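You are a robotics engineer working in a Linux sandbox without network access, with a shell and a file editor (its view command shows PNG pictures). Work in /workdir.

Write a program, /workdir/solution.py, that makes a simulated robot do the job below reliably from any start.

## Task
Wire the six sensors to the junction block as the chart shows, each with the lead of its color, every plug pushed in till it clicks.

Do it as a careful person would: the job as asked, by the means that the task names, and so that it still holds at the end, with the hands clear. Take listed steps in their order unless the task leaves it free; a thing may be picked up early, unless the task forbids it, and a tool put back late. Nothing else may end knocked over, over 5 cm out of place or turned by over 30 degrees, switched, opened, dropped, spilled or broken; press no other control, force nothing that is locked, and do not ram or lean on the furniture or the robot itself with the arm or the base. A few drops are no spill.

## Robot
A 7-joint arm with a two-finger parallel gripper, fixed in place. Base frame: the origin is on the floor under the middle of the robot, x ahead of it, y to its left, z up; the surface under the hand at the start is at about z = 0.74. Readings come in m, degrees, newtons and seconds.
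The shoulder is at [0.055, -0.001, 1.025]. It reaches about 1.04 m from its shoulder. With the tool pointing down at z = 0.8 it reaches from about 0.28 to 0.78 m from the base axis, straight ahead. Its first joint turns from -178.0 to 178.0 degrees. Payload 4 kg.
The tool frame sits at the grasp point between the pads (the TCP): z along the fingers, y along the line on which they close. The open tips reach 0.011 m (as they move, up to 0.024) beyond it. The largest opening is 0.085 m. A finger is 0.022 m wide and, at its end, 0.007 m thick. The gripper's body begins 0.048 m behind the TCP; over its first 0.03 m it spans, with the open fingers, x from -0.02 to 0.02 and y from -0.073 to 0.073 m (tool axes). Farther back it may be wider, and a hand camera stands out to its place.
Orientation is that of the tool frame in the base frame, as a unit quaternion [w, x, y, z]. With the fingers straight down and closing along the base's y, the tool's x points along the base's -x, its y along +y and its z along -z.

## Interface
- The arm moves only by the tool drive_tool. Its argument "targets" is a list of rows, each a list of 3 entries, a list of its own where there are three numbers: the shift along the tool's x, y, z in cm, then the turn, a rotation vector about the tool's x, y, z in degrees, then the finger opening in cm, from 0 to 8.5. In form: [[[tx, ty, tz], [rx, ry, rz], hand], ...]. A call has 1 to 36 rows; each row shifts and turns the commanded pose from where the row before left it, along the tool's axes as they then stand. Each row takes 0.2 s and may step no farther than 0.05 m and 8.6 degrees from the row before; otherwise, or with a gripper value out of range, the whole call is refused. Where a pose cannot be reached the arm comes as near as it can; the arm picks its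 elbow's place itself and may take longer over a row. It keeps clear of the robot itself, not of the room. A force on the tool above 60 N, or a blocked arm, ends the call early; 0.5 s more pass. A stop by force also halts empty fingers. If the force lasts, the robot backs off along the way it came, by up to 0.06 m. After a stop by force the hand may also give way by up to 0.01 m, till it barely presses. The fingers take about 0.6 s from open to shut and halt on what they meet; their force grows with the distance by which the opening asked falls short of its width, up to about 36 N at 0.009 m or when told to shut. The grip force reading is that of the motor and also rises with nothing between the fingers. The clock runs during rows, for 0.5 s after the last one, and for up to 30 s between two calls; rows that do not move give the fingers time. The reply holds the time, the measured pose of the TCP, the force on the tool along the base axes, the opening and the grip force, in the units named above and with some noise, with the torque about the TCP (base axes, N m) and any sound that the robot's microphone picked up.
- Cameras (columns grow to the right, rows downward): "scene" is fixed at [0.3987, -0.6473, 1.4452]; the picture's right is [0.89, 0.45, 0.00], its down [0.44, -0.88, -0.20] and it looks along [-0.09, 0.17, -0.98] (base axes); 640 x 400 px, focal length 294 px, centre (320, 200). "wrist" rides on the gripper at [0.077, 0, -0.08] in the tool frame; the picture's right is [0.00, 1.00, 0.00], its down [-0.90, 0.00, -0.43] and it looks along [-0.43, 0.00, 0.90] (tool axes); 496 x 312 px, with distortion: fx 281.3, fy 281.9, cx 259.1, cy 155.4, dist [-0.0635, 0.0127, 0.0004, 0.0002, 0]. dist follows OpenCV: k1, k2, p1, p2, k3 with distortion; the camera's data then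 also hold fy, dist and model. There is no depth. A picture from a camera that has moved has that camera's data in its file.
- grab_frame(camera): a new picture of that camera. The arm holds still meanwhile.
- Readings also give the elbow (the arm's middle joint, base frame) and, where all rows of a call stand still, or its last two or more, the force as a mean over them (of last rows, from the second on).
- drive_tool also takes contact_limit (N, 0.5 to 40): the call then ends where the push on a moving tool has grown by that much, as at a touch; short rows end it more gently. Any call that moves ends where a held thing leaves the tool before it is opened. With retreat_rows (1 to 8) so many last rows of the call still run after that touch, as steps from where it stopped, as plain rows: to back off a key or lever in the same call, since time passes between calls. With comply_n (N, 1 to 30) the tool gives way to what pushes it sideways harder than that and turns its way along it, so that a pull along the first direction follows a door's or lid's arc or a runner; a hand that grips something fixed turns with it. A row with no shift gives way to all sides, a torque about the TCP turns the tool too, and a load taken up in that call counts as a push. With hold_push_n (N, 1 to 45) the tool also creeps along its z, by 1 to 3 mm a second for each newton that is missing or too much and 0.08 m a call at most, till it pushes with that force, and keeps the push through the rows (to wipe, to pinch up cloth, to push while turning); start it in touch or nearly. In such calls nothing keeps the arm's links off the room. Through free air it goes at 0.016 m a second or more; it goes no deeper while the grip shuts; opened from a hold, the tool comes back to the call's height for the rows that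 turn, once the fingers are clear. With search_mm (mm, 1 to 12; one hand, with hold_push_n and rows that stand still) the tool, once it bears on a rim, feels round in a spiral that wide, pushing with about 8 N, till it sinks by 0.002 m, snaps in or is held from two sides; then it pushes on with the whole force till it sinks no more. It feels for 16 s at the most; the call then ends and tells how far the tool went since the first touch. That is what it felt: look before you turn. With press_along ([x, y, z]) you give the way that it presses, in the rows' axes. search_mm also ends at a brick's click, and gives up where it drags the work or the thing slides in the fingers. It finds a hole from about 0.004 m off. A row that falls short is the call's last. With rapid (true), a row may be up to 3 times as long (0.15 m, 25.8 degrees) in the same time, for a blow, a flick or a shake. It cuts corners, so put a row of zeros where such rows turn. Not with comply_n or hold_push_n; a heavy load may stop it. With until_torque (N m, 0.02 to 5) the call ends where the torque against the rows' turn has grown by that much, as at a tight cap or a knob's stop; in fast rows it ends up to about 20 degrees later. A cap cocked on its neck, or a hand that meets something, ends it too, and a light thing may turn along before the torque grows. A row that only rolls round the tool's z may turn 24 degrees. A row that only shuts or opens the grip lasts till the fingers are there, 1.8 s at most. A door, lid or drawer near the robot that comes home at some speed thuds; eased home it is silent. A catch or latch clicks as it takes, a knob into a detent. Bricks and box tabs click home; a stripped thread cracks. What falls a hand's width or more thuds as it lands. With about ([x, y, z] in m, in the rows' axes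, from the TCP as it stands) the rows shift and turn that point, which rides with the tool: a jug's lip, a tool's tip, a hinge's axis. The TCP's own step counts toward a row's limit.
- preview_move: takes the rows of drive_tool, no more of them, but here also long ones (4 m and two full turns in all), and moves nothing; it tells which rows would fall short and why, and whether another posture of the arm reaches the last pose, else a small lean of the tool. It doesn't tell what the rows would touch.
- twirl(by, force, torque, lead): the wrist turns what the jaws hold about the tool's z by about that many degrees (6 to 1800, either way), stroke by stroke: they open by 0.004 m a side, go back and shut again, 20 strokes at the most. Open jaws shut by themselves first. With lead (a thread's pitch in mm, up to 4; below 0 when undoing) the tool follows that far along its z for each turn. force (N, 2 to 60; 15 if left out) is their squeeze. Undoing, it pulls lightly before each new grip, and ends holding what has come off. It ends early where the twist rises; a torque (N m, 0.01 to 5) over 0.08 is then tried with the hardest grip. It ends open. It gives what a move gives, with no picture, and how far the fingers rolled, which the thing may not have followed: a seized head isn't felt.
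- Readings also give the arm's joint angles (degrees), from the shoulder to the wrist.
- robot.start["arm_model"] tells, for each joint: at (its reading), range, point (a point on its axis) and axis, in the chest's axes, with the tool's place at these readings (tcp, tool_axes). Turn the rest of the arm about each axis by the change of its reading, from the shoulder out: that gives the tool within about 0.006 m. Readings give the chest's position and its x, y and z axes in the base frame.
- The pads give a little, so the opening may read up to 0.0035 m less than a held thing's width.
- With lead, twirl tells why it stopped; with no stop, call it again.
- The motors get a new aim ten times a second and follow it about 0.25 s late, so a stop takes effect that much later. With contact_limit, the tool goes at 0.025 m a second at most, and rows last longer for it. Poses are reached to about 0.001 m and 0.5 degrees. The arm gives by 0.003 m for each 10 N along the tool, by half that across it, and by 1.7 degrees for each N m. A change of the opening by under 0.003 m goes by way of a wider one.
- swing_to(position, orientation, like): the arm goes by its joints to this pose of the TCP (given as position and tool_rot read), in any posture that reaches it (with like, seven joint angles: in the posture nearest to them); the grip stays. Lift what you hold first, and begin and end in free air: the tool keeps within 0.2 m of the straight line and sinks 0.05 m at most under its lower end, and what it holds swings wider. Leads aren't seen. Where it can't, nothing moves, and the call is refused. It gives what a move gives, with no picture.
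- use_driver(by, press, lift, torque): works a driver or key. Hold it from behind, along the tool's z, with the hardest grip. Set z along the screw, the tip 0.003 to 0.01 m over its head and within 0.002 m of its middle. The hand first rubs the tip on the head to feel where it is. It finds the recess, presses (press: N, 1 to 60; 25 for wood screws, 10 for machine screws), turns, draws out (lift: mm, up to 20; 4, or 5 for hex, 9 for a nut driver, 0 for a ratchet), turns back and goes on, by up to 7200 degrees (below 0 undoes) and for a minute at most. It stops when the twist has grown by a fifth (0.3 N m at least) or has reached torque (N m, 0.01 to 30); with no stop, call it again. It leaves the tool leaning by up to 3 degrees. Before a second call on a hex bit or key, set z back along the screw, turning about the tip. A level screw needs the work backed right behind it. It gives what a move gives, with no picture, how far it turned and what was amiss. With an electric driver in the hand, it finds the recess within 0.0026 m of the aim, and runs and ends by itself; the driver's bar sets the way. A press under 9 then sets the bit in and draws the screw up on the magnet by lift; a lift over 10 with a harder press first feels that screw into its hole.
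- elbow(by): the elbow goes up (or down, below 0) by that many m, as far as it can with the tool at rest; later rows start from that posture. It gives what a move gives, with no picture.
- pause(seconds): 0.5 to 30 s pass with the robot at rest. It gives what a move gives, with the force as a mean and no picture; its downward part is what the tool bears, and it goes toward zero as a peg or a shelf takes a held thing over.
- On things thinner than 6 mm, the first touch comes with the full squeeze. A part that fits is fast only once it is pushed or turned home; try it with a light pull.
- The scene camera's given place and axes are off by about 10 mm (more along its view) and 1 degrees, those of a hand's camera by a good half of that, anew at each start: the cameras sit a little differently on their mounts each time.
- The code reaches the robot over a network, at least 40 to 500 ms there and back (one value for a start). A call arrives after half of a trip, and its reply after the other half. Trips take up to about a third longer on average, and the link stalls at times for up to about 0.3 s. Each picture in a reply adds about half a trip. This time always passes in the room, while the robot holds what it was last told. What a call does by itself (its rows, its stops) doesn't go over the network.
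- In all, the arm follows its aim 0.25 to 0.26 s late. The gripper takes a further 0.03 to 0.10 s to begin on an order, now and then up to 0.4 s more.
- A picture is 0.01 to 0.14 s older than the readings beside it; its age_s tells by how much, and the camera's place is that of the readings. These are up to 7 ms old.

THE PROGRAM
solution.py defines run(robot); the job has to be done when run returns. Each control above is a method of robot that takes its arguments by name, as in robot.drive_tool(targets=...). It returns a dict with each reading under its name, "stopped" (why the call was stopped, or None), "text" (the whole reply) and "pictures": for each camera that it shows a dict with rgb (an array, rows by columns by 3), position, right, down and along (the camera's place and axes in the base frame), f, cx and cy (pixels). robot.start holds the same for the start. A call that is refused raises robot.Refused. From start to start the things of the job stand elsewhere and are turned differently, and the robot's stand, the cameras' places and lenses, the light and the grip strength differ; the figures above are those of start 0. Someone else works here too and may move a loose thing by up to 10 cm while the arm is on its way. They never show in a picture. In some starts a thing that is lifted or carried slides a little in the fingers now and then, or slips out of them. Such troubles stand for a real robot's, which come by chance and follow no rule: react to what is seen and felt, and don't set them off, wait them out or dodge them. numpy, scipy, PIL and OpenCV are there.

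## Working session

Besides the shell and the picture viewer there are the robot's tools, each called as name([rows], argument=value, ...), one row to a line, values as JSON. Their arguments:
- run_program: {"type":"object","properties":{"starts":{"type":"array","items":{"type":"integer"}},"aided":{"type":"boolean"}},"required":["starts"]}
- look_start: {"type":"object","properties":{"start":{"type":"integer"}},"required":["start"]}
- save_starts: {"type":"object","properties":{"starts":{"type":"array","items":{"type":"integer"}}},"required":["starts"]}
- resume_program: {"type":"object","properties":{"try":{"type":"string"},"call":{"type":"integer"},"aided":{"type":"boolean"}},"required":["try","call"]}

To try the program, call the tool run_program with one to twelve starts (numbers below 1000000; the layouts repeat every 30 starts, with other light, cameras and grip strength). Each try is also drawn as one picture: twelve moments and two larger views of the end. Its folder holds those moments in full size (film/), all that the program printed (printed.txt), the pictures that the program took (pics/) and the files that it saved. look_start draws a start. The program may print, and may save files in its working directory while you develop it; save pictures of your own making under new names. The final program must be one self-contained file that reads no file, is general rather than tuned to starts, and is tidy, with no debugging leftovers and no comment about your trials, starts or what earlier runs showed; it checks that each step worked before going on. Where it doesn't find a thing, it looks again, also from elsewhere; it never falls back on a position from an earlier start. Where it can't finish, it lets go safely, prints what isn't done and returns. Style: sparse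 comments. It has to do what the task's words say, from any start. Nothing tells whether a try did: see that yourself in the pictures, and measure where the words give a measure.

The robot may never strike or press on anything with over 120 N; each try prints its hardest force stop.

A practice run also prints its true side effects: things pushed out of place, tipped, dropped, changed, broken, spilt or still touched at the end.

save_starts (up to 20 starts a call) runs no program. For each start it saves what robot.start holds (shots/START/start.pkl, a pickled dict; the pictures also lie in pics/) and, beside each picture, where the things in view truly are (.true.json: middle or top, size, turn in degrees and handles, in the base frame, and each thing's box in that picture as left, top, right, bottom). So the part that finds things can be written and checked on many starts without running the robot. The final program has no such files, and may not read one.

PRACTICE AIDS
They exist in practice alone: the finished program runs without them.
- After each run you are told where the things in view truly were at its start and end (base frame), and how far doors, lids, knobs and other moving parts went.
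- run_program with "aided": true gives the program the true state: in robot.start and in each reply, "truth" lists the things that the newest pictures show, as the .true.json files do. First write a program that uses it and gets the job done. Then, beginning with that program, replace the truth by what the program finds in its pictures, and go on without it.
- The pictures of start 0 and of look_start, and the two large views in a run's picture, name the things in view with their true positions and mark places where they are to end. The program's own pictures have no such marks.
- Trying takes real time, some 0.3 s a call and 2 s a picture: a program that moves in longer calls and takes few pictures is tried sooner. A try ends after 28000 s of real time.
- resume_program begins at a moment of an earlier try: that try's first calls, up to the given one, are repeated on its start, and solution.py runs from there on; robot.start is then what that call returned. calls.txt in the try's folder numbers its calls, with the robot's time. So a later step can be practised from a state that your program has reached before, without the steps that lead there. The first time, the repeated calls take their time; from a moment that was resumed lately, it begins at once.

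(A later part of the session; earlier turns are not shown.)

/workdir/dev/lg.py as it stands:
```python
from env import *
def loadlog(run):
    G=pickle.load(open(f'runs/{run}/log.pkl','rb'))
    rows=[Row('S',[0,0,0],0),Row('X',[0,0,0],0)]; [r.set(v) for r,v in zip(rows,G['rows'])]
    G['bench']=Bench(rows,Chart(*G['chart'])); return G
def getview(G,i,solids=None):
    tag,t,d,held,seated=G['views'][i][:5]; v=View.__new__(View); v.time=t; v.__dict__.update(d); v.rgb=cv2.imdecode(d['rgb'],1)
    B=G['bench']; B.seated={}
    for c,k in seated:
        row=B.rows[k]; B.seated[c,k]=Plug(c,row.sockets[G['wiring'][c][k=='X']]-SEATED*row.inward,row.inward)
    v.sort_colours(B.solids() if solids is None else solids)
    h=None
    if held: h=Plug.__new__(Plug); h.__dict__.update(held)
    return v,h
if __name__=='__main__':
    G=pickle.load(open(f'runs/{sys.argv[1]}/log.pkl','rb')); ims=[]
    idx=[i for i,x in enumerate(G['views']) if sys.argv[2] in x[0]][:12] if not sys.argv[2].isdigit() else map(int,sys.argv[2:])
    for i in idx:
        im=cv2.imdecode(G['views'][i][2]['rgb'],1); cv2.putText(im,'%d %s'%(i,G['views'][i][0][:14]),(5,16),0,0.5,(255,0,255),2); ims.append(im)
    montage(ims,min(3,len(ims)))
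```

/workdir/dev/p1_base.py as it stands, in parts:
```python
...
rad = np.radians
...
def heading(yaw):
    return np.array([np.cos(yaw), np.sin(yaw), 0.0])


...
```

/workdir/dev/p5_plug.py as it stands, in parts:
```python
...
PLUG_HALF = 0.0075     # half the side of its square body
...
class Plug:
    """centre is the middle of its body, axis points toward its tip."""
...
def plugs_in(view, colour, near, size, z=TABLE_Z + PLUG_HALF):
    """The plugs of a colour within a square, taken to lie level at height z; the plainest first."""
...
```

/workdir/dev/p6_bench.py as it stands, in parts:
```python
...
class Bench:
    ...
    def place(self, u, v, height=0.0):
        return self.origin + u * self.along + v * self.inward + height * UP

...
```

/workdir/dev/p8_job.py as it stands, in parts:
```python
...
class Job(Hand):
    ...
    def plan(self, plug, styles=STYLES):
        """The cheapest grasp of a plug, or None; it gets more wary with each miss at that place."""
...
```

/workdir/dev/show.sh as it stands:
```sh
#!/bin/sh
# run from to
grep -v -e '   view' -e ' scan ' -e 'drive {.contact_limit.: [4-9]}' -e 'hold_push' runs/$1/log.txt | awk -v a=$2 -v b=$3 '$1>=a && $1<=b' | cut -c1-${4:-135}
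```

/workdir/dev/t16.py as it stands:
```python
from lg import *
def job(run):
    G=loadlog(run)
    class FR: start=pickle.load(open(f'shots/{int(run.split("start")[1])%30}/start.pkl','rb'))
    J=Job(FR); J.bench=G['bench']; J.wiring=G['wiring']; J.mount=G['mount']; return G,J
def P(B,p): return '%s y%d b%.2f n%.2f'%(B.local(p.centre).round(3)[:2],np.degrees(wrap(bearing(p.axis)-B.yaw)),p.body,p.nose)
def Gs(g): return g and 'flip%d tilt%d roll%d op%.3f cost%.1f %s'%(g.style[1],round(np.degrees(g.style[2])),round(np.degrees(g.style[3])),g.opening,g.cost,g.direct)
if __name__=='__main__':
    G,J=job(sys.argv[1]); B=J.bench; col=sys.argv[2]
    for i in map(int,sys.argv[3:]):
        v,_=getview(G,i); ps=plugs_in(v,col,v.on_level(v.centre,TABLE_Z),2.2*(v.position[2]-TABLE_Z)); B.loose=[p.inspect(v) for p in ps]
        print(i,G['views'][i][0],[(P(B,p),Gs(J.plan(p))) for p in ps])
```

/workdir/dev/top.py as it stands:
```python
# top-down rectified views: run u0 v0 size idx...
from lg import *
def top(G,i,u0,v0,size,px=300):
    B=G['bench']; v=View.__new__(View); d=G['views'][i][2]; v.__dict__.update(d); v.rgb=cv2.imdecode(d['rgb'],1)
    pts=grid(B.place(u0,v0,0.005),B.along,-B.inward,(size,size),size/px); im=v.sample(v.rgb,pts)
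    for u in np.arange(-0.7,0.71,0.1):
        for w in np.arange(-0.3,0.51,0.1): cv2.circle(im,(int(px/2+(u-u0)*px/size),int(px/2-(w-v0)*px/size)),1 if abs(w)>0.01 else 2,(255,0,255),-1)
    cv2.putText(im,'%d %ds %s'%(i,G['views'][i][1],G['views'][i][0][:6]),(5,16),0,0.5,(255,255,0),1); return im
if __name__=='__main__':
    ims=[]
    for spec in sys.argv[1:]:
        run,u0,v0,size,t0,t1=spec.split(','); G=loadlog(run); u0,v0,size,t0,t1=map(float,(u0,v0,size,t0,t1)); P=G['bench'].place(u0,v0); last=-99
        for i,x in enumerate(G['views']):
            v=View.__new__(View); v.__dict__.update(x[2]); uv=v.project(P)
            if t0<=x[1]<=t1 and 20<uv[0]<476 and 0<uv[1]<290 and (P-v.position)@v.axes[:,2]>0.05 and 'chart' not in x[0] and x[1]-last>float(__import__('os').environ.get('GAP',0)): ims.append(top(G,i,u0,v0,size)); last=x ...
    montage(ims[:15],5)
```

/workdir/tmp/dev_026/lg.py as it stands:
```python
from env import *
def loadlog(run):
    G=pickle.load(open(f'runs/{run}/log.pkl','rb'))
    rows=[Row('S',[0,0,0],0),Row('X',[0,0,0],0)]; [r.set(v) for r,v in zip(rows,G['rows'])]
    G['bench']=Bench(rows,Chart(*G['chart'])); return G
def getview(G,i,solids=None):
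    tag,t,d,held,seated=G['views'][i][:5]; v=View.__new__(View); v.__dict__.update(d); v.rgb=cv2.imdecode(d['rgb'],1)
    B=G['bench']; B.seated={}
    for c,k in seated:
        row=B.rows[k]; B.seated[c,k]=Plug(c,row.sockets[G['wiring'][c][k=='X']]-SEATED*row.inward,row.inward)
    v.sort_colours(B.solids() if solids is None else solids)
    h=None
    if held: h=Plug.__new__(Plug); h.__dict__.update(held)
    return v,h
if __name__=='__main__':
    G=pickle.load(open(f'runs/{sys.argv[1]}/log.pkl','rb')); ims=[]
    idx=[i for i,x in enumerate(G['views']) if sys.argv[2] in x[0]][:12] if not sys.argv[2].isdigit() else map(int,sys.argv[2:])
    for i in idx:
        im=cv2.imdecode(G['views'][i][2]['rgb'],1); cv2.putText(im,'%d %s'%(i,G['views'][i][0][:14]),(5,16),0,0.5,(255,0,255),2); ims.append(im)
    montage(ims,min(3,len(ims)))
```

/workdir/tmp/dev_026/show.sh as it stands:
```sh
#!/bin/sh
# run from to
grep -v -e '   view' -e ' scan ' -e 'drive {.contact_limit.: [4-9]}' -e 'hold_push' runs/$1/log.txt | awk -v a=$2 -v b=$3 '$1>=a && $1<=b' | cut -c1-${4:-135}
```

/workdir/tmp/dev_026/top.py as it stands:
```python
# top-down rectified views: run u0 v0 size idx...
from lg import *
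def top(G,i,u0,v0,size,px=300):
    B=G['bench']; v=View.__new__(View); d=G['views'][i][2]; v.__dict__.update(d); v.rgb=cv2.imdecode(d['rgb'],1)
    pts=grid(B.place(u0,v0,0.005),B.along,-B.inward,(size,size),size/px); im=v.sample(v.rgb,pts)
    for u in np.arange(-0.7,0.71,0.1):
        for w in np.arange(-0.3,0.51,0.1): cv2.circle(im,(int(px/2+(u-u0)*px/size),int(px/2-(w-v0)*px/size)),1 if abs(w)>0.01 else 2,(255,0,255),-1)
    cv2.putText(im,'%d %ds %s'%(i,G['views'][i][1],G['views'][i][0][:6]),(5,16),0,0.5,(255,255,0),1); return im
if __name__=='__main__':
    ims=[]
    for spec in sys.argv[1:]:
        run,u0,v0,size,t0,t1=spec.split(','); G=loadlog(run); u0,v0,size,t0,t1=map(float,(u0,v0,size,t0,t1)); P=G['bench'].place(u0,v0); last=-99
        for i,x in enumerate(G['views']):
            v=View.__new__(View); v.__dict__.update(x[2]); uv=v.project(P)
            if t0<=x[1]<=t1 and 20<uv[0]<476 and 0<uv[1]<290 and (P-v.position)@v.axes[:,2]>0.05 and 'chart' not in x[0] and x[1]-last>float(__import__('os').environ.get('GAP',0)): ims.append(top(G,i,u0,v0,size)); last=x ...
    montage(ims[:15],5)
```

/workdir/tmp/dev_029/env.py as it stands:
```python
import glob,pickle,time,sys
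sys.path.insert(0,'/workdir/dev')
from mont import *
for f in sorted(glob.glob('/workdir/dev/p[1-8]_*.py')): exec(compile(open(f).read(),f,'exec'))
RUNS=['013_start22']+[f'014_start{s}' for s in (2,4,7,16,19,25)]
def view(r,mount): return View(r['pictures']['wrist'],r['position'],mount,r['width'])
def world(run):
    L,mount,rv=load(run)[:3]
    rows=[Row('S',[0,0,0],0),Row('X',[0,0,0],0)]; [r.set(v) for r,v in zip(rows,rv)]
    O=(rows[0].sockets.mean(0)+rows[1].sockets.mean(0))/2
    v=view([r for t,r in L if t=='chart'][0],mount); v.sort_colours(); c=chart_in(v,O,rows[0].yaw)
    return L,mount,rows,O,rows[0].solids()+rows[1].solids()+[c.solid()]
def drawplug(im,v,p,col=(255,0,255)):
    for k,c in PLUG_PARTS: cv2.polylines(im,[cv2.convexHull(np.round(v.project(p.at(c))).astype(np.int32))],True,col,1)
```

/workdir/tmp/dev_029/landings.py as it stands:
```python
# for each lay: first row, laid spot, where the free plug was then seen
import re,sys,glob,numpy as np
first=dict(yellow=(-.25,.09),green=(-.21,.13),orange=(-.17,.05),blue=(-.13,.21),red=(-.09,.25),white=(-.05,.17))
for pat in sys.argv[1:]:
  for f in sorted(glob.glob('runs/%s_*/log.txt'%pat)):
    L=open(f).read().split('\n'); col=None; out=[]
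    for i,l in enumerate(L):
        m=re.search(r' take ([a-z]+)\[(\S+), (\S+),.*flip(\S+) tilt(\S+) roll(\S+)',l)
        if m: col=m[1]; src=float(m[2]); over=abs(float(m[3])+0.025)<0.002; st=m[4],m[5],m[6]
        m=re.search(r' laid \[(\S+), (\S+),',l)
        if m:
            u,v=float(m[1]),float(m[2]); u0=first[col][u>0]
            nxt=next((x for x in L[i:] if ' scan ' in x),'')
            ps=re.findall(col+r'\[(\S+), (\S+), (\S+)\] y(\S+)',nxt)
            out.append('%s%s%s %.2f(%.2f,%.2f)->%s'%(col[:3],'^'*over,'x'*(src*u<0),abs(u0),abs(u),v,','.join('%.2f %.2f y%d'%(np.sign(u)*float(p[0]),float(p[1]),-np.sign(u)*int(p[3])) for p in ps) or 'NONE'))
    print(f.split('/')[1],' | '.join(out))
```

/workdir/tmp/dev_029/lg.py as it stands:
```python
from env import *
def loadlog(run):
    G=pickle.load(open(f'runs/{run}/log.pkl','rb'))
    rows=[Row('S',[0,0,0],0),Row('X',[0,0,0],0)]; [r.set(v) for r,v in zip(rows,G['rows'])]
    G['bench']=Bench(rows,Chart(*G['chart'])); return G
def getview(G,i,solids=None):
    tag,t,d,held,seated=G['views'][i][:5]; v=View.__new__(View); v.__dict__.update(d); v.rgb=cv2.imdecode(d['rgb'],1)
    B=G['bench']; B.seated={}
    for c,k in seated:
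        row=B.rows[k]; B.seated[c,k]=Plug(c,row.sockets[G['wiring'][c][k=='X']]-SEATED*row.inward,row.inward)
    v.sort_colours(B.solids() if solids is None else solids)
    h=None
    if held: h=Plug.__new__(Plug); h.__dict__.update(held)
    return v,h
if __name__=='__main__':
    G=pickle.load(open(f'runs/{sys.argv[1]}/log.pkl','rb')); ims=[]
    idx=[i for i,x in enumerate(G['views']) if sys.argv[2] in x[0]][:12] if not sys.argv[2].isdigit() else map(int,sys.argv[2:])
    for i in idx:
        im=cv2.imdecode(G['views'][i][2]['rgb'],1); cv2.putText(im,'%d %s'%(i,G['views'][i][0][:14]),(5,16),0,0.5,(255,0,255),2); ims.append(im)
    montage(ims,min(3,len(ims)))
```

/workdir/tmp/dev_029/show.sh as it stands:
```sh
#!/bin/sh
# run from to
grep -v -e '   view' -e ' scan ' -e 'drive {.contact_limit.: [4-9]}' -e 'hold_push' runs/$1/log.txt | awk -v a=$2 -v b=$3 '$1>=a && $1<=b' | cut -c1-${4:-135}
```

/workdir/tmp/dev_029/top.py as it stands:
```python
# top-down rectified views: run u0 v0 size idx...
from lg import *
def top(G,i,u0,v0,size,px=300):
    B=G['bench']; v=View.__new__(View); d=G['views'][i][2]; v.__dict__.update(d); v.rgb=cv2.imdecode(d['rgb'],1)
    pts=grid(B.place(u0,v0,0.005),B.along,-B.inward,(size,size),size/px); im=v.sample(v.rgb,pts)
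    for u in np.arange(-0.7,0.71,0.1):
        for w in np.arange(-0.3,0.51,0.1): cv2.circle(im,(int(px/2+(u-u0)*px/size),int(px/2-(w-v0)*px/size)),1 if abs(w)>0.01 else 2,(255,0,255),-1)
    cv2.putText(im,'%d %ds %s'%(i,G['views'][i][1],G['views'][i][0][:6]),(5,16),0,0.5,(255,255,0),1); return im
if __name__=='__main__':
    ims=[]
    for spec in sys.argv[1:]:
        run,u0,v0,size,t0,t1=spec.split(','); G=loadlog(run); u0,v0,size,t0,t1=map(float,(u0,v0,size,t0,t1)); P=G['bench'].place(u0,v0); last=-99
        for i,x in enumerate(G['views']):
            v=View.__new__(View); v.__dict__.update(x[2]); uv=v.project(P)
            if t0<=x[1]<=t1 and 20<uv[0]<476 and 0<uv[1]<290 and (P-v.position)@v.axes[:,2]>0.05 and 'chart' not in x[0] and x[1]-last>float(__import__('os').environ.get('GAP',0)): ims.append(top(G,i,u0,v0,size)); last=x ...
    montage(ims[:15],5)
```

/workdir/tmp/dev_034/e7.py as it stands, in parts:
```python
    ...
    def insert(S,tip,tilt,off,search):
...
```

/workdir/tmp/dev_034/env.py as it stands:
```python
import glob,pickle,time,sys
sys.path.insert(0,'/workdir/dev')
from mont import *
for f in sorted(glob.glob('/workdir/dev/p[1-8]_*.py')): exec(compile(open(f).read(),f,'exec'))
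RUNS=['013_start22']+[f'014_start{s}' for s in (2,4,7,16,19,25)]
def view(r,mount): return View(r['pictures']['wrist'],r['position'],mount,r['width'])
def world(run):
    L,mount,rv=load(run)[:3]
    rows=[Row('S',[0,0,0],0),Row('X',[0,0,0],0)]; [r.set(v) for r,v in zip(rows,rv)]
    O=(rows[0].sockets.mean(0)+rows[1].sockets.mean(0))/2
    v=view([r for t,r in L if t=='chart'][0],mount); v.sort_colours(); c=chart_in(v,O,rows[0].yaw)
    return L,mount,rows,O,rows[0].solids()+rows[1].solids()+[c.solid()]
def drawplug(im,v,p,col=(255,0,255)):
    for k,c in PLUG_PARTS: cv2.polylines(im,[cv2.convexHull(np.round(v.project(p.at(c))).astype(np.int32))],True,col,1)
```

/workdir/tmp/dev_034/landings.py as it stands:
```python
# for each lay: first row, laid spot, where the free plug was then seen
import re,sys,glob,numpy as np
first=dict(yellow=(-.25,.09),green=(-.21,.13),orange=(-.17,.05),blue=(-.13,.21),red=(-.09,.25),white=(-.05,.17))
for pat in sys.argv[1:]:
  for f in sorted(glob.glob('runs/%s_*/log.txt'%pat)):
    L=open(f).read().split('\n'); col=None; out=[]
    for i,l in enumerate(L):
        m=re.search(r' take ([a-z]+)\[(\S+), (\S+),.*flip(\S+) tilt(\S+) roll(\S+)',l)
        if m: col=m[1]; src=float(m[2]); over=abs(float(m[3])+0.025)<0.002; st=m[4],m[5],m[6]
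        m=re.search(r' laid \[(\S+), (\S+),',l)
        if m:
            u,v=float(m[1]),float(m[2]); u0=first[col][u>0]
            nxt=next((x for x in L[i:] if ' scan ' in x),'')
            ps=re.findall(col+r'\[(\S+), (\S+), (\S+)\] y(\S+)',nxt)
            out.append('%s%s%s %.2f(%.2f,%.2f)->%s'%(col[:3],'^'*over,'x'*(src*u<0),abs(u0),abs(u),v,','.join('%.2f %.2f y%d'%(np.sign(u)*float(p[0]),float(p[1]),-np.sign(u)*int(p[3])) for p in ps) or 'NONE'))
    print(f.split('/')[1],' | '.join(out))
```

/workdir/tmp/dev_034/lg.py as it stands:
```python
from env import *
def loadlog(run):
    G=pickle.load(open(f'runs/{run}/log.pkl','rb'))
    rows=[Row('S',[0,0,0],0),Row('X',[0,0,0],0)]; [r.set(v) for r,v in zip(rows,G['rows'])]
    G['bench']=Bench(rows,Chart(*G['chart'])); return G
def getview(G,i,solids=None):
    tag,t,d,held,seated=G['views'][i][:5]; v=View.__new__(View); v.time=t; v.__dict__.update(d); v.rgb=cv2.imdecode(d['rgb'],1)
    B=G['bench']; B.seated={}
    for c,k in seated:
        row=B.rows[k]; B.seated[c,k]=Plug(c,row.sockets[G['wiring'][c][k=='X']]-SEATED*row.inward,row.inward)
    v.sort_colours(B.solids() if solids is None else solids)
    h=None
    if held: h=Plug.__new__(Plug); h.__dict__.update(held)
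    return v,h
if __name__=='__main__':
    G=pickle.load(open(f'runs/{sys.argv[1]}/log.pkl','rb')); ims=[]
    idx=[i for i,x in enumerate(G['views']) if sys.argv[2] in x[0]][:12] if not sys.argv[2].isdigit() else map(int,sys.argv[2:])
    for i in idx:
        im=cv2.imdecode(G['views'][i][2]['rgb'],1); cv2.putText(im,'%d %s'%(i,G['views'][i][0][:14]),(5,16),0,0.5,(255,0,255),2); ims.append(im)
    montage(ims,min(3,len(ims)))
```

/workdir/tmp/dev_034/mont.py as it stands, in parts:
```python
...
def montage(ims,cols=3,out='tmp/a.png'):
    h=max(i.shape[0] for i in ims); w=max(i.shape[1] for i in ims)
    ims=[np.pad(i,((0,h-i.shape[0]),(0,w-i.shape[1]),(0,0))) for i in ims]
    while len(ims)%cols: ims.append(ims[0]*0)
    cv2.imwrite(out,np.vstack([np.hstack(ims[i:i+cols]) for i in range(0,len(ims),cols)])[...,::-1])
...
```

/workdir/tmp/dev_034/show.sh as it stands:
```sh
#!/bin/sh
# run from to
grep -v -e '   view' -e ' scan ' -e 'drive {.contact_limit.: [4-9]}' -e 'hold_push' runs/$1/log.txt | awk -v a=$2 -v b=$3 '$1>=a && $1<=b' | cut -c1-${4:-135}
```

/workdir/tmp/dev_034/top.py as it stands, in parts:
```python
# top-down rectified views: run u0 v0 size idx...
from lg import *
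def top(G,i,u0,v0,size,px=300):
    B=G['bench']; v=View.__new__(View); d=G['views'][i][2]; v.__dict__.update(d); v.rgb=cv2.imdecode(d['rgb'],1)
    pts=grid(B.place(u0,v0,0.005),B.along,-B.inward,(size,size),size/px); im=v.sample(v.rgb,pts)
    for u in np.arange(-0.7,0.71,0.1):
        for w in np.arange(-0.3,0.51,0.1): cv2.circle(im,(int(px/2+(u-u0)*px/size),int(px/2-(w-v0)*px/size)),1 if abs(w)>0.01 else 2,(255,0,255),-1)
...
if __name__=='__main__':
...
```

```bash
cd /workdir; sed -n 1,75p dev/p3_rail.py; python3 dev/landings.py 036 | head -120
```

```text
# -------------------------------------------------------- sensors and block

LABEL_HEIGHT = 0.072
LABEL_SIZE = (0.024, 0.018)
PITCH = 0.04
SOCKET_FROM_LABEL = (0.016, 0.032)   # in front, below
SENSORS, BLOCK = "S", "X"
RAIL = ((SENSORS, -0.15), (BLOCK, 0.15))


class Row:
    """Six sockets side by side; yaw is the way a plug goes in."""

    def __init__(self, kind, centre, yaw):
        self.kind = kind
        self.set(np.array([*centre, yaw, PITCH, *SOCKET_FROM_LABEL]))

    def set(self, values):
        self.values = values
        self.centre, self.yaw = values[:3], values[3]
        self.inward = heading(self.yaw)
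        self.along = np.cross(self.inward, UP)
        self.labels = self.centre + np.outer(np.arange(6) - 2.5, self.along) * values[4]
        self.sockets = self.labels - values[5] * self.inward - values[6] * UP

    def solids(self):
        foot = np.array([*self.sockets.mean(0)[:2], TABLE_Z])
        if self.kind == SENSORS:
            half, depth, looks = 0.114, 0.053, ("yellow", "orange", "red", "white", "black")
        else:
            half, depth, looks = 0.124, 0.046, ("white", "black")
        return [Solid(box(foot, self.along, self.inward, (-half, half), (0, depth), (0, LABEL_HEIGHT + 0.001)), looks),
                Solid(box(foot, self.along, self.inward, (-0.146, 0.146), (0.004, 0.049), (0, 0.023)), ("white", "black"))]


def white_and_yellow(rgb):
    image = rgb.astype(np.float32) / 255
    return image.min(2), np.maximum(np.minimum(image[..., 0], image[..., 1]) - image[..., 2], 0)


def top_pattern(rows, step):
    """Whiteness, yellowness and outline of the tops of rows (kind, place along the rail)."""
    fine = 3
    length = 2 * max(abs(place) for _, place in rows) + 0.26
    x, y, _ = np.moveaxis(grid(np.zeros(3), np.eye(3)[0], np.eye(3)[1], (length, 0.08), step), -1, 0)
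    white, yellow, mask = np.zeros((3,) + x.shape)
    for dx, dy in (np.mgrid[:fine, :fine].reshape(2, -1).T - (fine - 1) / 2) * step / fine:
        for kind, place in rows:
            along, back = x + dx - place, y + dy
            side = abs(along % PITCH - PITCH / 2)
            label = (side < LABEL_SIZE[0] / 2) & (abs(back) < LABEL_SIZE[1] / 2) & (abs(along) < 3 * PITCH)
            text = (side < 0.007) & (abs(back) < 0.006)
            if kind == SENSORS:
                top = (side < 0.0135) & (back > -0.016) & (back < 0.035) & (abs(along) < 3 * PITCH)
                yellow += 0.6 * (top & ~label & (np.hypot(side, back - 0.023) > 0.0065))
            else:
                top = (abs(along) < 0.122) & (back > -0.015) & (back < 0.027)
            white += 0.2 * top + label * np.where(text, 0.35, 0.7)
            mask += top
    return (white / fine ** 2, yellow / fine ** 2), (mask > 0.7 * fine ** 2).astype(np.float32)


def match_tops(view, rows, centre, yaws, lifts, size, step):
    """How well the rows fit the picture at best, and the rows in that place."""
    patterns, mask = top_pattern(rows, step)
    channels, unhidden = white_and_yellow(view.rgb), view.unhidden()
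    best = (-1.0, None)
    for yaw, lift in product(yaws, lifts):
        inward = heading(yaw)
        along = np.cross(inward, UP)
        points = grid(centre + lift * UP, along, inward, size, step)
        seen = (view.sample(unhidden, points) > 0.99).astype(np.float32)
        a, b, score = peak(correlate([view.sample(c, points) for c in channels], seen, patterns, mask, 0.7))
036_start153 gre 0.21(0.39,-0.05)->0.41 -0.03 y32 | whi 0.17(0.44,-0.02)->0.44 -0.03 y50 | orax 0.17(0.39,-0.06)->0.37 -0.01 y13 | redx 0.25(0.44,-0.01)->0.46 0.02 y26 | blu 0.13(0.41,-0.02)->0.30 -0.01 y20 | blu^ 0.13(0.41,-0.03)->0.39 -0.04 y42 | yelx 0.25(0.41,-0.02)->0.43 0.00 y24
036_start155 gre 0.21(0.49,-0.04)->0.42 0.12 y14 | whi 0.17(0.42,-0.02)->0.44 0.01 y40 | yelx 0.25(0.41,-0.02)->NONE | yel^ 0.25(0.45,-0.04)->NONE | yel^ 0.25(0.44,0.01)->NONE | yel^ 0.25(0.41,-0.02)->NONE | yel^ 0.25(0.45,-0.04)->0.31 -0.03 y-12 | redx 0.25(0.41,-0.02)->0.43 -0.00 y20 | blux 0.21(0.41,-0.02)->0.40 -0.03 y32 | orax 0.17(0.41,-0.02)->0.42 -0.01 y36
036_start156 orax 0.17(0.45,-0.06)->0.45 -0.07 y56 | yelx 0.25(0.48,-0.04)->0.51 -0.04 y44 | redx 0.25(0.41,-0.02)->0.43 0.03 y17 | whi 0.17(0.41,-0.02)->0.37 0.02 y23 | blux 0.21(0.41,-0.02)->0.42 -0.02 y32 | gre 0.21(0.41,-0.02)->0.56 -0.02 y72
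036_start159 gre 0.21(0.38,-0.06)->0.41 -0.02 y30 | whi 0.17(0.43,-0.03)->0.44 -0.03 y47 | yelx 0.25(0.39,-0.04)->0.41 0.00 y10 | redx 0.25(0.42,-0.03)->0.44 0.03 y18 | orax 0.17(0.41,-0.02)->0.32 -0.04 y22 | blux 0.21(0.42,0.02)->0.33 -0.02 y7
036_start160 gre 0.21(0.49,-0.05)->0.48 -0.05 y48 | orax 0.17(0.45,-0.06)->0.44 -0.08 y56 | redx 0.25(0.41,-0.02)->0.42 0.03 y14 | blux 0.21(0.41,-0.02)->0.42 0.01 y26 | yelx 0.25(0.41,-0.02)->0.38 -0.02 y10 | whi 0.17(0.41,-0.02)->0.36 0.04 y16
036_start162 gre 0.21(0.42,-0.04)->0.43 -0.04 y37 | orax 0.17(0.42,-0.04)->0.34 0.14 y8,0.51 -0.07 y91 | ora 0.17(0.45,-0.04)->0.45 -0.04 y49 | yelx 0.25(0.43,-0.05)->0.36 -0.06 y12 | whi 0.17(0.41,-0.02)->0.40 0.00 y33 | blux 0.21(0.45,-0.04)->0.32 0.00 y17 | redx 0.25(0.42,0.02)->0.36 0.05 y2
036_start163 orax 0.17(0.45,-0.05)->NONE | ora^ 0.17(0.45,-0.04)->NONE | ora^ 0.17(0.45,-0.04)->NONE | ora^ 0.17(0.45,-0.05)->NONE | ora^ 0.17(0.45,-0.04)->NONE | ora^ 0.17(0.45,-0.04)->NONE | ora^ 0.17(0.45,-0.05)->NONE | ora^ 0.17(0.45,-0.04)->NONE | ora^ 0.17(0.45,-0.04)->NONE | ora^ 0.17(0.45,-0.05)->NONE | ora^ 0.17(0.45,-0.04)->NONE | yelx 0.25(0.46,-0.04)->0.48 -0.03 y36 | blu 0.13(0.41,-0.06)->0.43 -0.02 y58 | gre 0.21(0.44,-0.03)->0.45 -0.00 y35 | redx 0.25(0.42,0.02)->0.35 -0.04 y40
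036_start164 whi 0.17(0.44,-0.04)->0.42 -0.04 y43 | blux 0.21(0.40,-0.04)->0.42 -0.01 y32 | yelx 0.25(0.38,-0.06)->0.41 -0.03 y18 | gre 0.21(0.38,-0.03)->0.41 -0.02 y29 | redx 0.25(0.41,-0.02)->0.40 0.09 y-19,0.30 0.08 y-24 | red 0.25(0.45,-0.04)->0.51 0.05 y33 | orax 0.17(0.42,0.02)->0.31 0.06 y15
036_start167 gre 0.21(0.46,-0.03)->0.47 0.02 y36 | orax 0.17(0.45,-0.04)->0.40 -0.04 y40 | yelx 0.25(0.46,-0.03)->0.49 0.01 y35 | blu 0.13(0.41,-0.04)->0.39 -0.03 y43 | redx 0.25(0.49,-0.02)->0.48 0.01 y33 | whi 0.17(0.45,-0.04)->0.42 0.02 y35
036_start168 gre 0.21(0.49,-0.05)->0.45 -0.01 y35 | orax 0.17(0.48,-0.05)->0.46 -0.07 y56 | whi 0.17(0.41,-0.02)->0.44 0.02 y43 | yel 0.09(0.38,-0.03)->0.35 -0.02 y50 | blux 0.21(0.41,-0.02)->0.44 -0.01 y34 | red 0.09(0.38,-0.04)->0.32 -0.05 y38
036_start170 orax 0.17(0.38,-0.06)->0.40 -0.05 y41 | gre 0.21(0.38,-0.05)->0.39 0.01 y16 | redx 0.25(0.48,-0.00)->0.48 -0.01 y32 | blu 0.13(0.41,-0.02)->0.41 -0.02 y56 | yelx 0.25(0.41,-0.02)->0.45 0.02 y21 | whi 0.17(0.41,-0.02)->0.41 -0.00 y34
036_start173 gre 0.21(0.49,-0.04)->0.45 -0.07 y46 | whi 0.17(0.40,-0.05)->0.42 -0.03 y41 | redx 0.25(0.41,-0.04)->0.36 -0.02 y2 | orax 0.17(0.45,-0.01)->0.41 -0.04 y43 | blux 0.21(0.42,-0.03)->0.44 -0.02 y34 | yelx 0.25(0.41,-0.02)->0.42 -0.01 y23
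```

```bash
cd /workdir; grep view runs/036_start163/log.txt | awk '$1>100 && $1<340' | cut -c1-80; python3 dev/lg.py 036_start163 20 21 22 23 24 25 26 27 28
```

```text
 101.5    view 12 scan/work [-60, -16, -1, 124, -8, 48, 19]
 105.0    view 13 scan/work [-98, 9, 1, 101, -6, 45, 14]
 107.9    view 14 scan/work [-86, 29, -3, 72, -2, 54, 6]
 118.1    view 15 spot/sight/pick_up [-92, 64, 0, 33, -4, 63, 11]
 120.7    view 16 spot/sight/pick_up [-82, 64, 2, 39, -3, 58, 2]
 191.9    view 17 refit_held/line_up [-10, 25, 12, 134, 52, 4, -76]
 214.3    view 18 scan/wire [-112, 11, -17, 100, 0, 45, 8]
 217.0    view 19 scan/wire [-95, 30, -18, 72, 9, 54, 0]
 222.9    view 20 scan/wire [-3, 6, -5, 105, 1, 44, -1]
 228.9    view 21 scan/search [-10, 13, -2, 123, -2, 20, 4]
 232.5    view 22 scan/search [-13, 22, 2, 83, -2, 50, 3]
 235.5    view 23 scan/search [-5, 1, -3, 110, 0, 44, 0]
 299.8    view 24 refit_held/line_up [-22, 31, 6, 115, -6, 35, -13]
 321.0    view 25 scan/start_over [-2, 7, -4, 104, 1, 44, 0]
 325.5    view 26 scan/search [-8, 12, 0, 122, -1, 21, 2]
 328.9    view 27 scan/search [-12, 22, 3, 83, -3, 50, 4]
 331.8    view 28 scan/search [-4, 1, -2, 110, 0, 44, 1]
```

View /workdir/tmp/a.png

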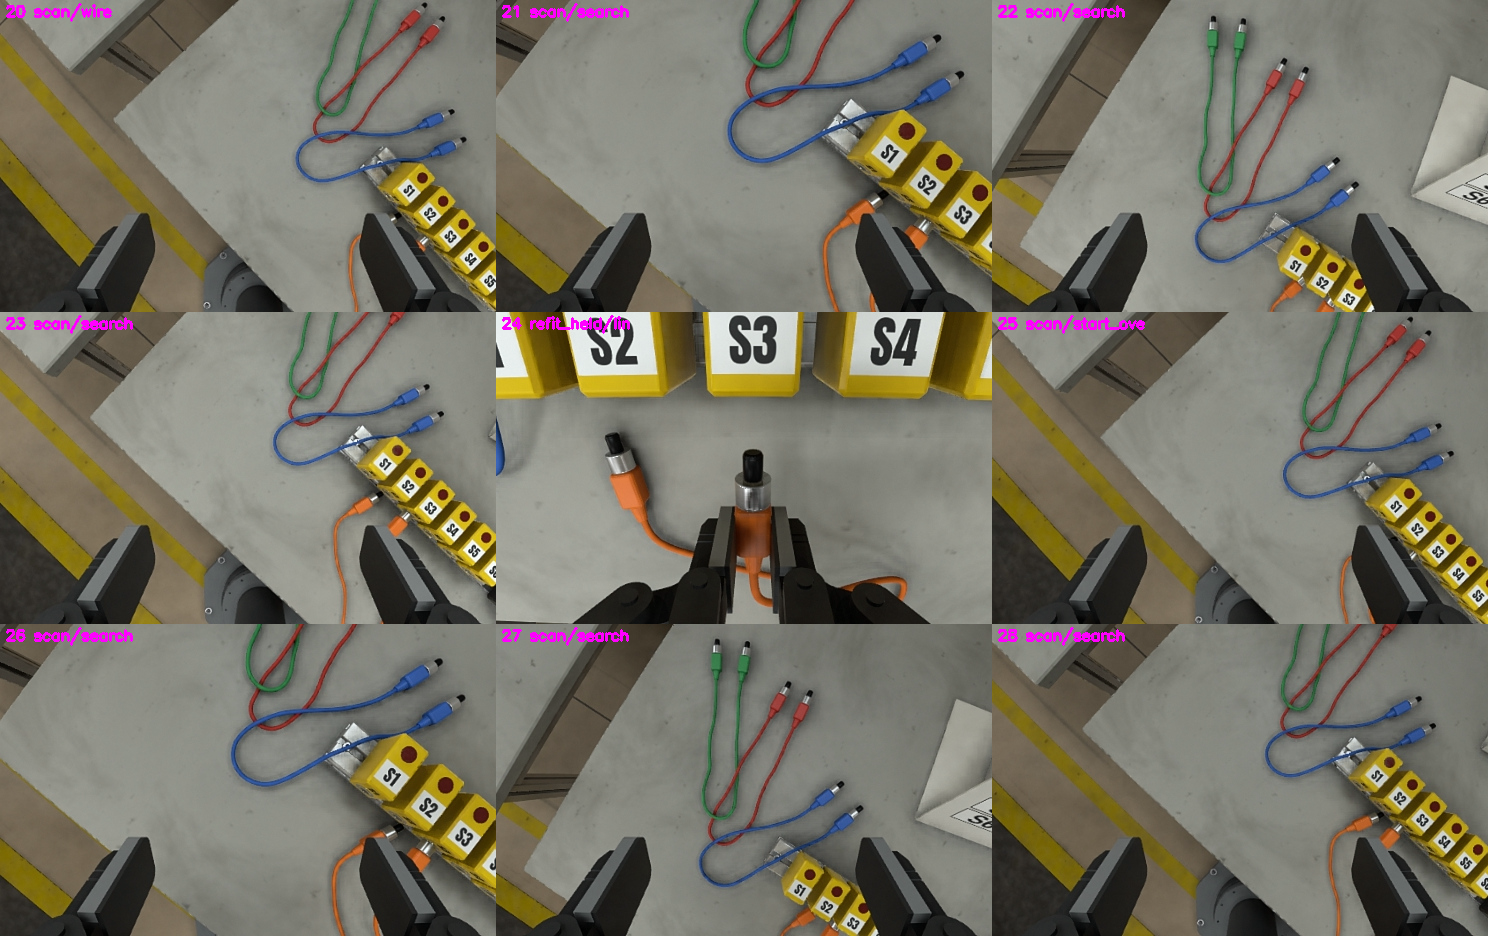

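```bash
cd /workdir; cat > dev/t17.py <<'EOF'
from t16 import *
G,J=job('036_start163'); B=J.bench
v,_=getview(G,21,[])
getview(G,21)
for i in (21,23,28):
    v,_=getview(G,i,[]); getview(G,i)
    ps=plugs_in(v,'orange',B.place(-0.22,-0.04),0.1); print(i,[P(B,p) for p in ps])
for u in (-0.25,-0.23,-0.215,-0.2):
  for vv in (-0.06,-0.045,-0.035,-0.03):
    out=[]
    for yaw in (30,0,-20,-45):
        p=Plug('orange',B.place(u,vv,PLUG_HALF),heading(B.yaw+rad(yaw))); B.loose=[p]; out.append(Gs(J.plan(p)))
    print(u,vv,out)
EOF
python3 dev/t17.py; grep refit_held runs/036_start163/log.txt | head -11 | awk '{print $3}' | xargs python3 dev/lg.py 036_start163
```

```text
21 []
23 ['[-0.212 -0.031] y-15 b0.93 n0.93']
28 ['[-0.197 -0.03 ] y-24 b0.81 n0.95']
-0.25 -0.06 ['flip1 tilt0 roll0 op0.026 cost0.0 True', 'flip1 tilt0 roll0 op0.026 cost0.0 True', 'flip1 tilt0 roll0 op0.026 cost0.0 True', 'flip1 tilt0 roll0 op0.026 cost0.0 True']
-0.25 -0.045 ['flip1 tilt10 roll0 op0.026 cost0.3 True', 'flip1 tilt0 roll0 op0.026 cost0.0 True', 'flip1 tilt0 roll0 op0.026 cost0.0 True', 'flip1 tilt10 roll0 op0.026 cost0.3 True']
-0.25 -0.035 ['flip1 tilt20 roll0 op0.026 cost0.7 True', 'flip1 tilt0 roll0 op0.026 cost0.0 True', 'flip1 tilt0 roll0 op0.026 cost0.0 True', 'flip1 tilt10 roll0 op0.026 cost0.7 True']
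-0.25 -0.03 ['flip1 tilt20 roll0 op0.026 cost1.0 True', 'flip1 tilt0 roll0 op0.026 cost0.0 True', 'flip1 tilt10 roll0 op0.026 cost0.3 True', 'flip1 tilt20 roll0 op0.026 cost0.8 True']
-0.23 -0.06 ['flip1 tilt0 roll0 op0.026 cost0.3 True', 'flip1 tilt0 roll0 op0.026 cost0.1 True', 'flip1 tilt0 roll0 op0.026 cost0.3 True', 'flip1 tilt0 roll0 op0.026 cost0.1 True']
-0.23 -0.045 ['flip1 tilt0 roll-9 op0.026 cost1.0 True', 'flip1 tilt0 roll0 op0.026 cost0.1 True', 'flip1 tilt0 roll0 op0.026 cost0.3 True', 'flip1 tilt20 roll0 op0.026 cost0.7 True']
-0.23 -0.035 ['flip1 tilt10 roll-9 op0.026 cost1.3 True', 'flip1 tilt0 roll0 op0.026 cost0.1 True', 'flip1 tilt10 roll0 op0.026 cost0.3 True', 'flip1 tilt20 roll9 op0.026 cost1.7 True']
-0.23 -0.03 ['flip1 tilt20 roll-9 op0.026 cost1.8 True', 'flip1 tilt0 roll0 op0.026 cost0.1 True', 'flip1 tilt10 roll0 op0.026 cost0.5 True', 'flip1 tilt20 roll16 op0.026 cost2.4 True']
-0.215 -0.06 ['flip1 tilt0 roll-9 op0.026 cost1.2 True', 'flip1 tilt0 roll-9 op0.026 cost1.1 True', 'flip1 tilt0 roll0 op0.026 cost0.3 True', 'flip1 tilt0 roll0 op0.026 cost0.1 True']
-0.215 -0.045 ['flip1 tilt0 roll-16 op0.026 cost1.8 True', 'flip1 tilt0 roll-9 op0.026 cost1.1 True', 'flip1 tilt10 roll-9 op0.026 cost1.4 True', 'flip1 tilt20 roll0 op0.026 cost0.7 True']
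-0.215 -0.035 ['flip1 tilt10 roll-16 op0.026 cost2.1 True', 'flip1 tilt0 roll-9 op0.026 cost1.1 True', 'flip1 tilt10 roll-9 op0.026 cost1.6 True', 'flip1 tilt20 roll9 op0.026 cost1.7 True']
-0.215 -0.03 ['flip1 tilt10 roll-16 op0.026 cost2.2 True', 'flip1 tilt0 roll-9 op0.026 cost1.1 True', 'flip1 tilt20 roll-9 op0.026 cost1.7 True', 'flip1 tilt20 roll9 op0.026 cost2.5 True']
-0.2 -0.06 ['flip1 tilt0 roll-16 op0.026 cost2.6 True', 'flip1 tilt10 roll-16 op0.026 cost3.1 True', 'flip1 tilt10 roll0 op0.026 cost0.9 True', 'flip1 tilt10 roll0 op0.026 cost0.3 True']
-0.2 -0.045 [None, 'flip1 tilt0 roll-16 op0.021 cost3.2 True', 'flip1 tilt20 roll-16 op0.021 cost3.8 True', None]
-0.2 -0.035 [None, 'flip1 tilt0 roll-16 op0.021 cost3.2 True', 'flip1 tilt20 roll-16 op0.021 cost3.8 True', None]
-0.2 -0.03 [None, 'flip1 tilt0 roll-16 op0.021 cost3.2 True', 'flip1 tilt20 roll-16 op0.021 cost3.8 True', None]
```

View /workdir/tmp/a.png

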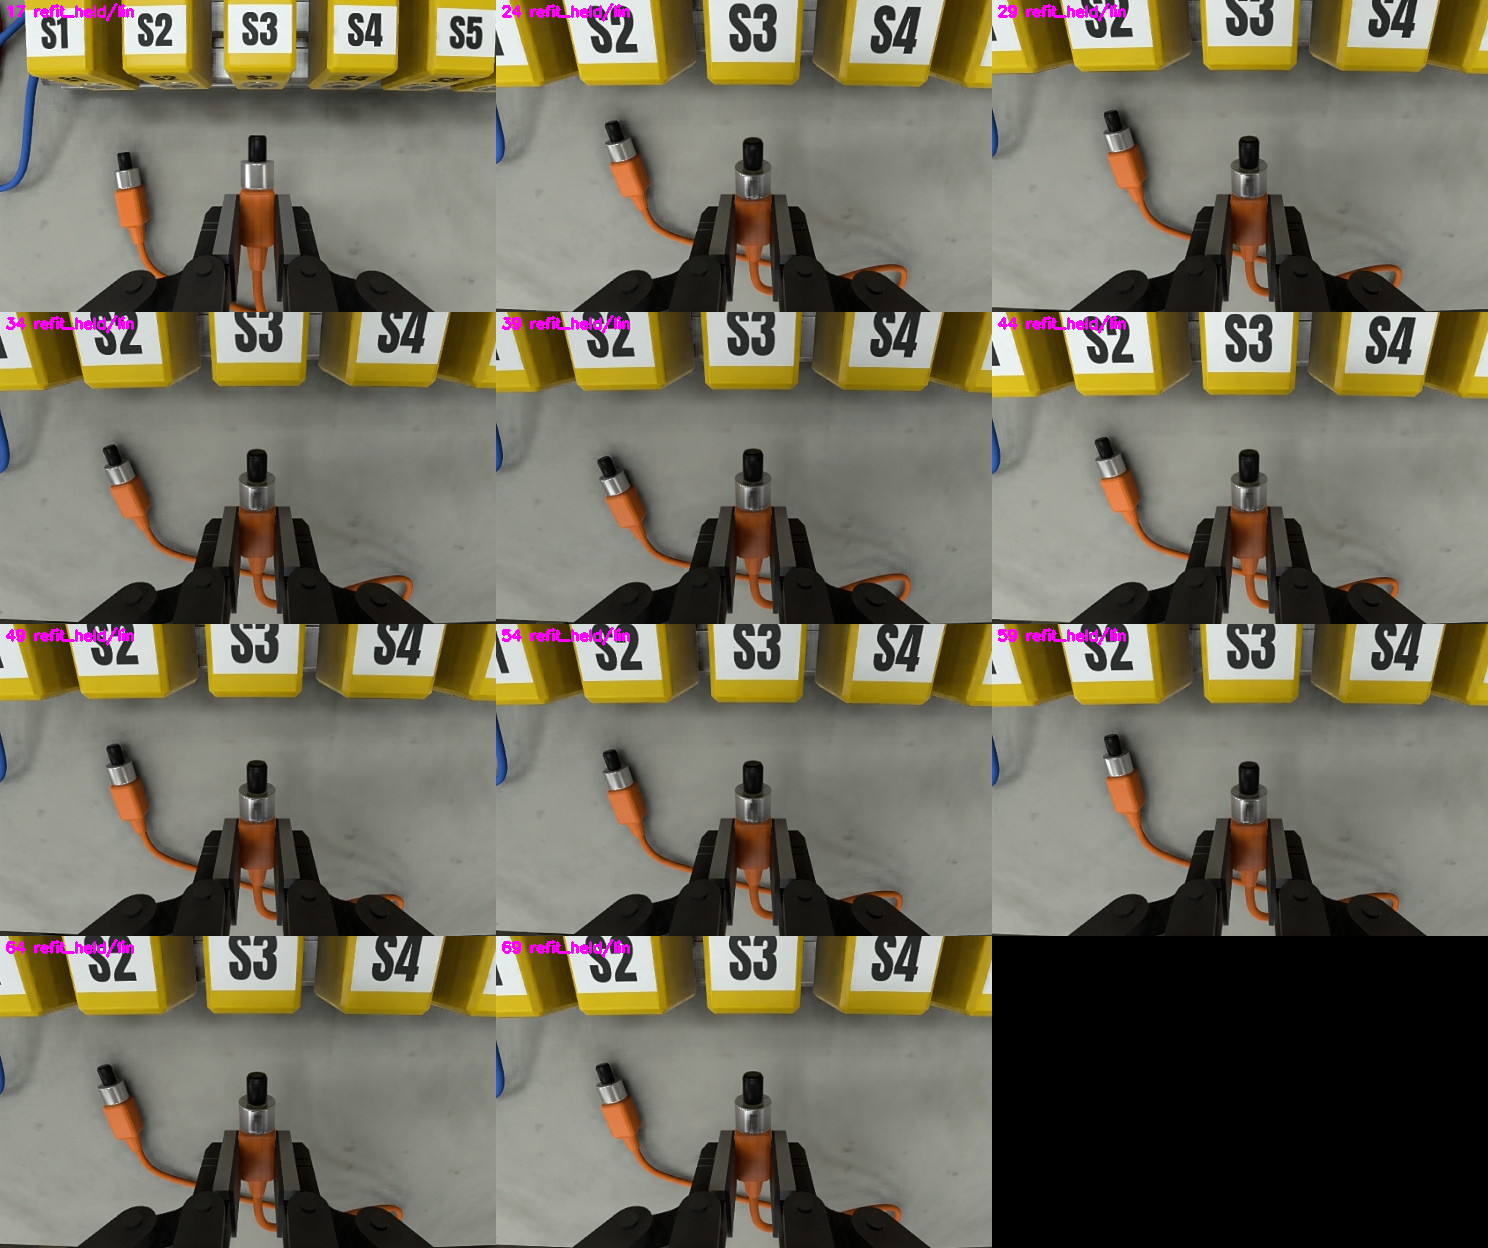

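```bash
cd /workdir; dev/show.sh 036_start163 1900 2700 170 | grep -v -e refit -e pushed; python3 dev/t16.py 036_start163 white 137
```

```text
1901.2 DRAG white
1901.2  hold [0.425, 0.047, 0.025] 0.014
1912.7  hold [0.426, 0.047, 0.025] 0.014
1936.7  set down [0.32, 0.14, 0.0]
1939.1 WIRE white[0.297, 0.176, 0.007] y13 p0 b0.88 n0.81 flip1 tilt0 roll0 op0.026 cost0.0 direct []
1943.1  sight white[0.333, 0.208, 0.007] y7 p0 b0.93 n0.89
1943.1  take white[0.333, 0.208, 0.007] y7 p0 b0.93 n0.89 flip1 tilt10 roll0 op0.026 cost0.3 direct DRIFT [ -0.6 -12.1   0. ]
1947.9 !! TROUBLE in close_on something is in the fingers' way | None | w 0.0264 [0.365, 0.215, 0.125] 
1968.8 SEARCH red
2030.7 DRAG red
2030.7  hold [-0.29, 0.175, 0.025] 0.014
2037.0  hold [-0.265, 0.16, 0.025] 0.014
2048.3 !! TROUBLE in close_on the fingers missed | None | w 0.0142 [-0.265, 0.161, 0.103] 
2067.1 WIRE red[-0.28, 0.164, 0.007] y-17 p0 b0.58 n0.43 flip1 tilt20 roll-16 op0.026 cost3.3 direct []
2080.1  sight red[-0.255, 0.196, 0.007] y-33 p0 b0.93 n0.84 crowded
2080.1 !! TROUBLE in pick_up the plug is hemmed in | None | w 0.0261 [-0.321, 0.139, 0.116] 
2098.6 SEARCH white
2144.4 DRAG white
2144.4  hold [0.447, 0.23, 0.028] 0.014
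2152.5  hold [0.444, 0.227, 0.028] 0.014
2179.6  set down [0.42, 0.12, 0.0]
2183.6 SEARCH white
2213.5 DRAG white
2213.5  hold [0.498, 0.237, 0.028] 0.014
2221.8  hold [0.494, 0.239, 0.028] 0.014
2253.6  set down [0.3, 0.18, 0.0]
2257.5 SEARCH red
2326.1 DRAG red
2326.1  hold [-0.291, 0.177, 0.025] 0.014
2332.8  hold [-0.291, 0.177, 0.025] 0.014
2357.3  set down [-0.42, 0.12, 0.0]
2360.8 WIRE red[-0.424, 0.123, 0.007] y3 p0 b0.94 n0.82 flip1 tilt0 roll0 op0.026 cost0.0 direct []
2365.0  sight red[-0.424, 0.123, 0.007] y3 p0 b0.92 n0.89
2365.0  take red[-0.424, 0.123, 0.007] y3 p0 b0.92 n0.89 flip1 tilt0 roll0 op0.026 cost0.0 direct 
2372.8  took 0.0155 c[-0.2, -0.0, 19.1] pitch0.0 yaw0.0 off [-0.3 -0.8  0.7]
2425.4  laid [0.42, 0.02, 0.0]
2465.5 WIRE red[0.353, -0.041, 0.007] y-40 p0 b0.94 n0.82 flip1 tilt0 roll0 op0.026 cost0.0 direct ['X']
2472.2  sight red[0.353, -0.041, 0.007] y-42 p0 b0.95 n0.89
2472.2  take red[0.353, -0.041, 0.007] y-42 p0 b0.95 n0.89 flip1 tilt0 roll0 op0.026 cost0.0 direct 
2479.4  took 0.0145 c[-0.3, 0.0, 18.5] pitch0.2 yaw-0.0 off [ 0.4 -0.2 -0.1]
2535.7 SEARCH white
2597.9 DRAG white
2597.9  hold [0.271, 0.208, 0.025] 0.014
137 scan/lay_out []
```

```bash
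cd /workdir; dev/show.sh 036_start164 0 2700 170 | grep -n -e 'pushed' -e TROUBLE -e 'did not' -e 'set down' -e 'WIRE red' -e DRAG -e RESEAT -e 'refit' | sed -n 1,70p
```

```text
7: 171.7  refit c[-1.2, -0.0, 19.1] pitch-1.5 yaw0.1 0.0147
8: 181.0  pushed True ['snap'] off [0.4 1.2 2.2]
13: 232.6  refit c[-0.6, -0.2, 19.1] pitch-1.0 yaw-0.2 0.0147
14: 241.0  pushed True ['snap'] off [-0.   1.2  1.6]
20: 343.2  refit c[-1.8, 0.1, 19.0] pitch10.8 yaw-0.4 0.0146
21: 355.3  pushed True ['snap'] off [1.  3.1 1.5]
26: 423.2  refit c[-0.6, 0.3, 19.1] pitch-0.0 yaw-0.4 0.0149
27: 433.5  pushed True ['snap'] off [0.  1.5 1.2]
33: 539.3  refit c[0.3, 0.1, 20.0] pitch11.0 yaw-0.4 0.0148
34: 549.8  pushed True ['snap'] off [0.2 1.4 1.4]
39: 617.8  refit c[0.0, -0.0, 18.9] pitch-0.0 yaw-0.0 0.0149
40: 626.0  pushed True ['snap'] off [-0.1  1.7  0.5]
45: 661.1 !! TROUBLE in carry the lead caught or slipped | stopped in row 3: the held thing left the tool; the commanded pose is now the measured one | w 0.0 [0.418, 0.245, 
51: 751.0  refit c[-1.4, 0.3, 22.4] pitch19.8 yaw-0.5 0.0147
52: 760.7  pushed True ['snap'] off [0.3 2.1 1.5]
57: 820.6  refit c[-1.6, 0.1, 19.2] pitch-0.7 yaw-0.2 0.0148
58: 830.8  pushed True ['snap'] off [0.5 1.3 0.4]
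59: 842.6 WIRE red[-0.384, 0.174, 0.007] y-18 p0 b0.92 n0.84 crowded flip1 tilt0 roll0 op0.026 cost0.6 direct []
64: 929.9  refit c[-2.5, 0.2, 20.3] pitch-2.3 yaw-0.7 0.0148
65: 931.5  refit c[-2.2, 0.7, 20.6] pitch-4.6 yaw-1.2 0.0148
66: 954.7  pushed False [] off [  0.2 -15.9   5.8]
67: 958.3  did not stay
68: 962.6  refit c[-1.7, 0.9, 20.9] pitch-6.8 yaw-1.4 0.0148
69: 985.8  pushed False [] off [  0.2 -15.6   5.8]
70: 989.4  did not stay
71: 993.7  refit c[-1.5, 1.1, 20.9] pitch-8.2 yaw-1.4 0.0148
72:1016.9  pushed False [] off [ -4.7 -15.4   2.7]
73:1020.5  did not stay
74:1022.8 !! TROUBLE in plug_in the plug did not go in | None | w 0.0148 [0.246, -0.066, 0.066] 
75:1046.6  set down [0.4, 0.08, 0.0]
76:1066.9 WIRE red[0.304, 0.083, 0.007] y24 p0 b0.94 n0.80 flip1 tilt0 roll9 op0.026 cost1.9 direct []
81:1137.9  refit c[-1.9, 0.2, 20.6] pitch-2.5 yaw-0.7 0.0147
82:1145.2  pushed True ['snap'] off [0.4 1.4 0.5]
83:1153.5 WIRE red[0.506, 0.048, 0.007] y-33 p0 b0.94 n0.79 flip1 tilt10 roll0 op0.026 cost0.3 direct ['X']
87:1202.9  refit c[0.2, 0.1, 20.0] pitch10.5 yaw-0.4 0.0149
88:1213.3  pushed True ['snap'] off [0.3 2.2 1.1]
90:1252.8 DRAG orange
99:1392.8  refit c[-0.2, 0.2, 18.5] pitch-0.5 yaw0.1 0.0148
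100:1400.0  pushed True ['snap'] off [0.3 0.8 0.7]
105:1473.2  refit c[-1.5, 0.1, 19.1] pitch-0.2 yaw-0.1 0.0145
106:1480.6  pushed True ['snap'] off [0.2 1.1 0.1]
```

```bash
cd /workdir; grep view runs/036_start164/log.txt | awk '$1>925 && $1<1000' | cut -c1-50;  grep view runs/036_start163/log.txt | awk '$1>1930 && $1<2600' | grep -e lay_out -e spot | cut -c1-50; python3 - <<'EOF'
import sys; sys.path.insert(0,'dev')
from top import *
ims=[]
G=loadlog('036_start164')
for i,x in enumerate(G['views']):
    if 925<x[1]<1000: ims.append(cv2.imdecode(x[2]['rgb'],1))
G=loadlog('036_start163')
for i,x in enumerate(G['views']):
    if 1930<x[1]<2600 and ('lay_out' in x[0] or 'spot' in x[0]) and len(ims)<15:
        im=cv2.imdecode(x[2]['rgb'],1); cv2.putText(im,'%d %ds'%(i,x[1]),(5,16),0,0.5,(255,0,255),2); ims.append(im)
montage(ims,4)
EOF
```

```text
 929.9    view 67 refit_held/line_up [-74, 38, 14,
 931.5    view 68 refit_held/line_up [-72, 39, 15,
 962.6    view 69 refit_held/line_up [-70, 40, 16,
 993.7    view 70 refit_held/line_up [-70, 41, 17,
1939.1    view 122 scan/lay_out [-82, 30, -2, 94, 
1943.1    view 123 spot/sight/pick_up [-74, 73, -6
2037.0    view 137 scan/lay_out [-25, 35, 0, 98, -
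2077.8    view 143 spot/sight/pick_up [-10, 42, 5,
2080.1    view 144 spot/sight/pick_up [-5, 54, 5, 
2152.5    view 158 scan/lay_out [-84, 53, -3, 60, 
2183.6    view 159 scan/lay_out [-93, 36, -9, 85, 
2221.8    view 167 scan/lay_out [-86, 62, 0, 48, -
2257.5    view 168 scan/lay_out [-78, 33, -3, 89, 
2332.8    view 177 scan/lay_out [-24, 36, 1, 98, -
2360.8    view 178 scan/lay_out [-10, 29, 0, 95, -
2365.0    view 179 spot/sight/pick_up [-9, 65, 10,
2470.1    view 184 spot/sight/pick_up [-100, 43, 2
2472.2    view 185 spot/sight/pick_up [-89, 44, 2,
```

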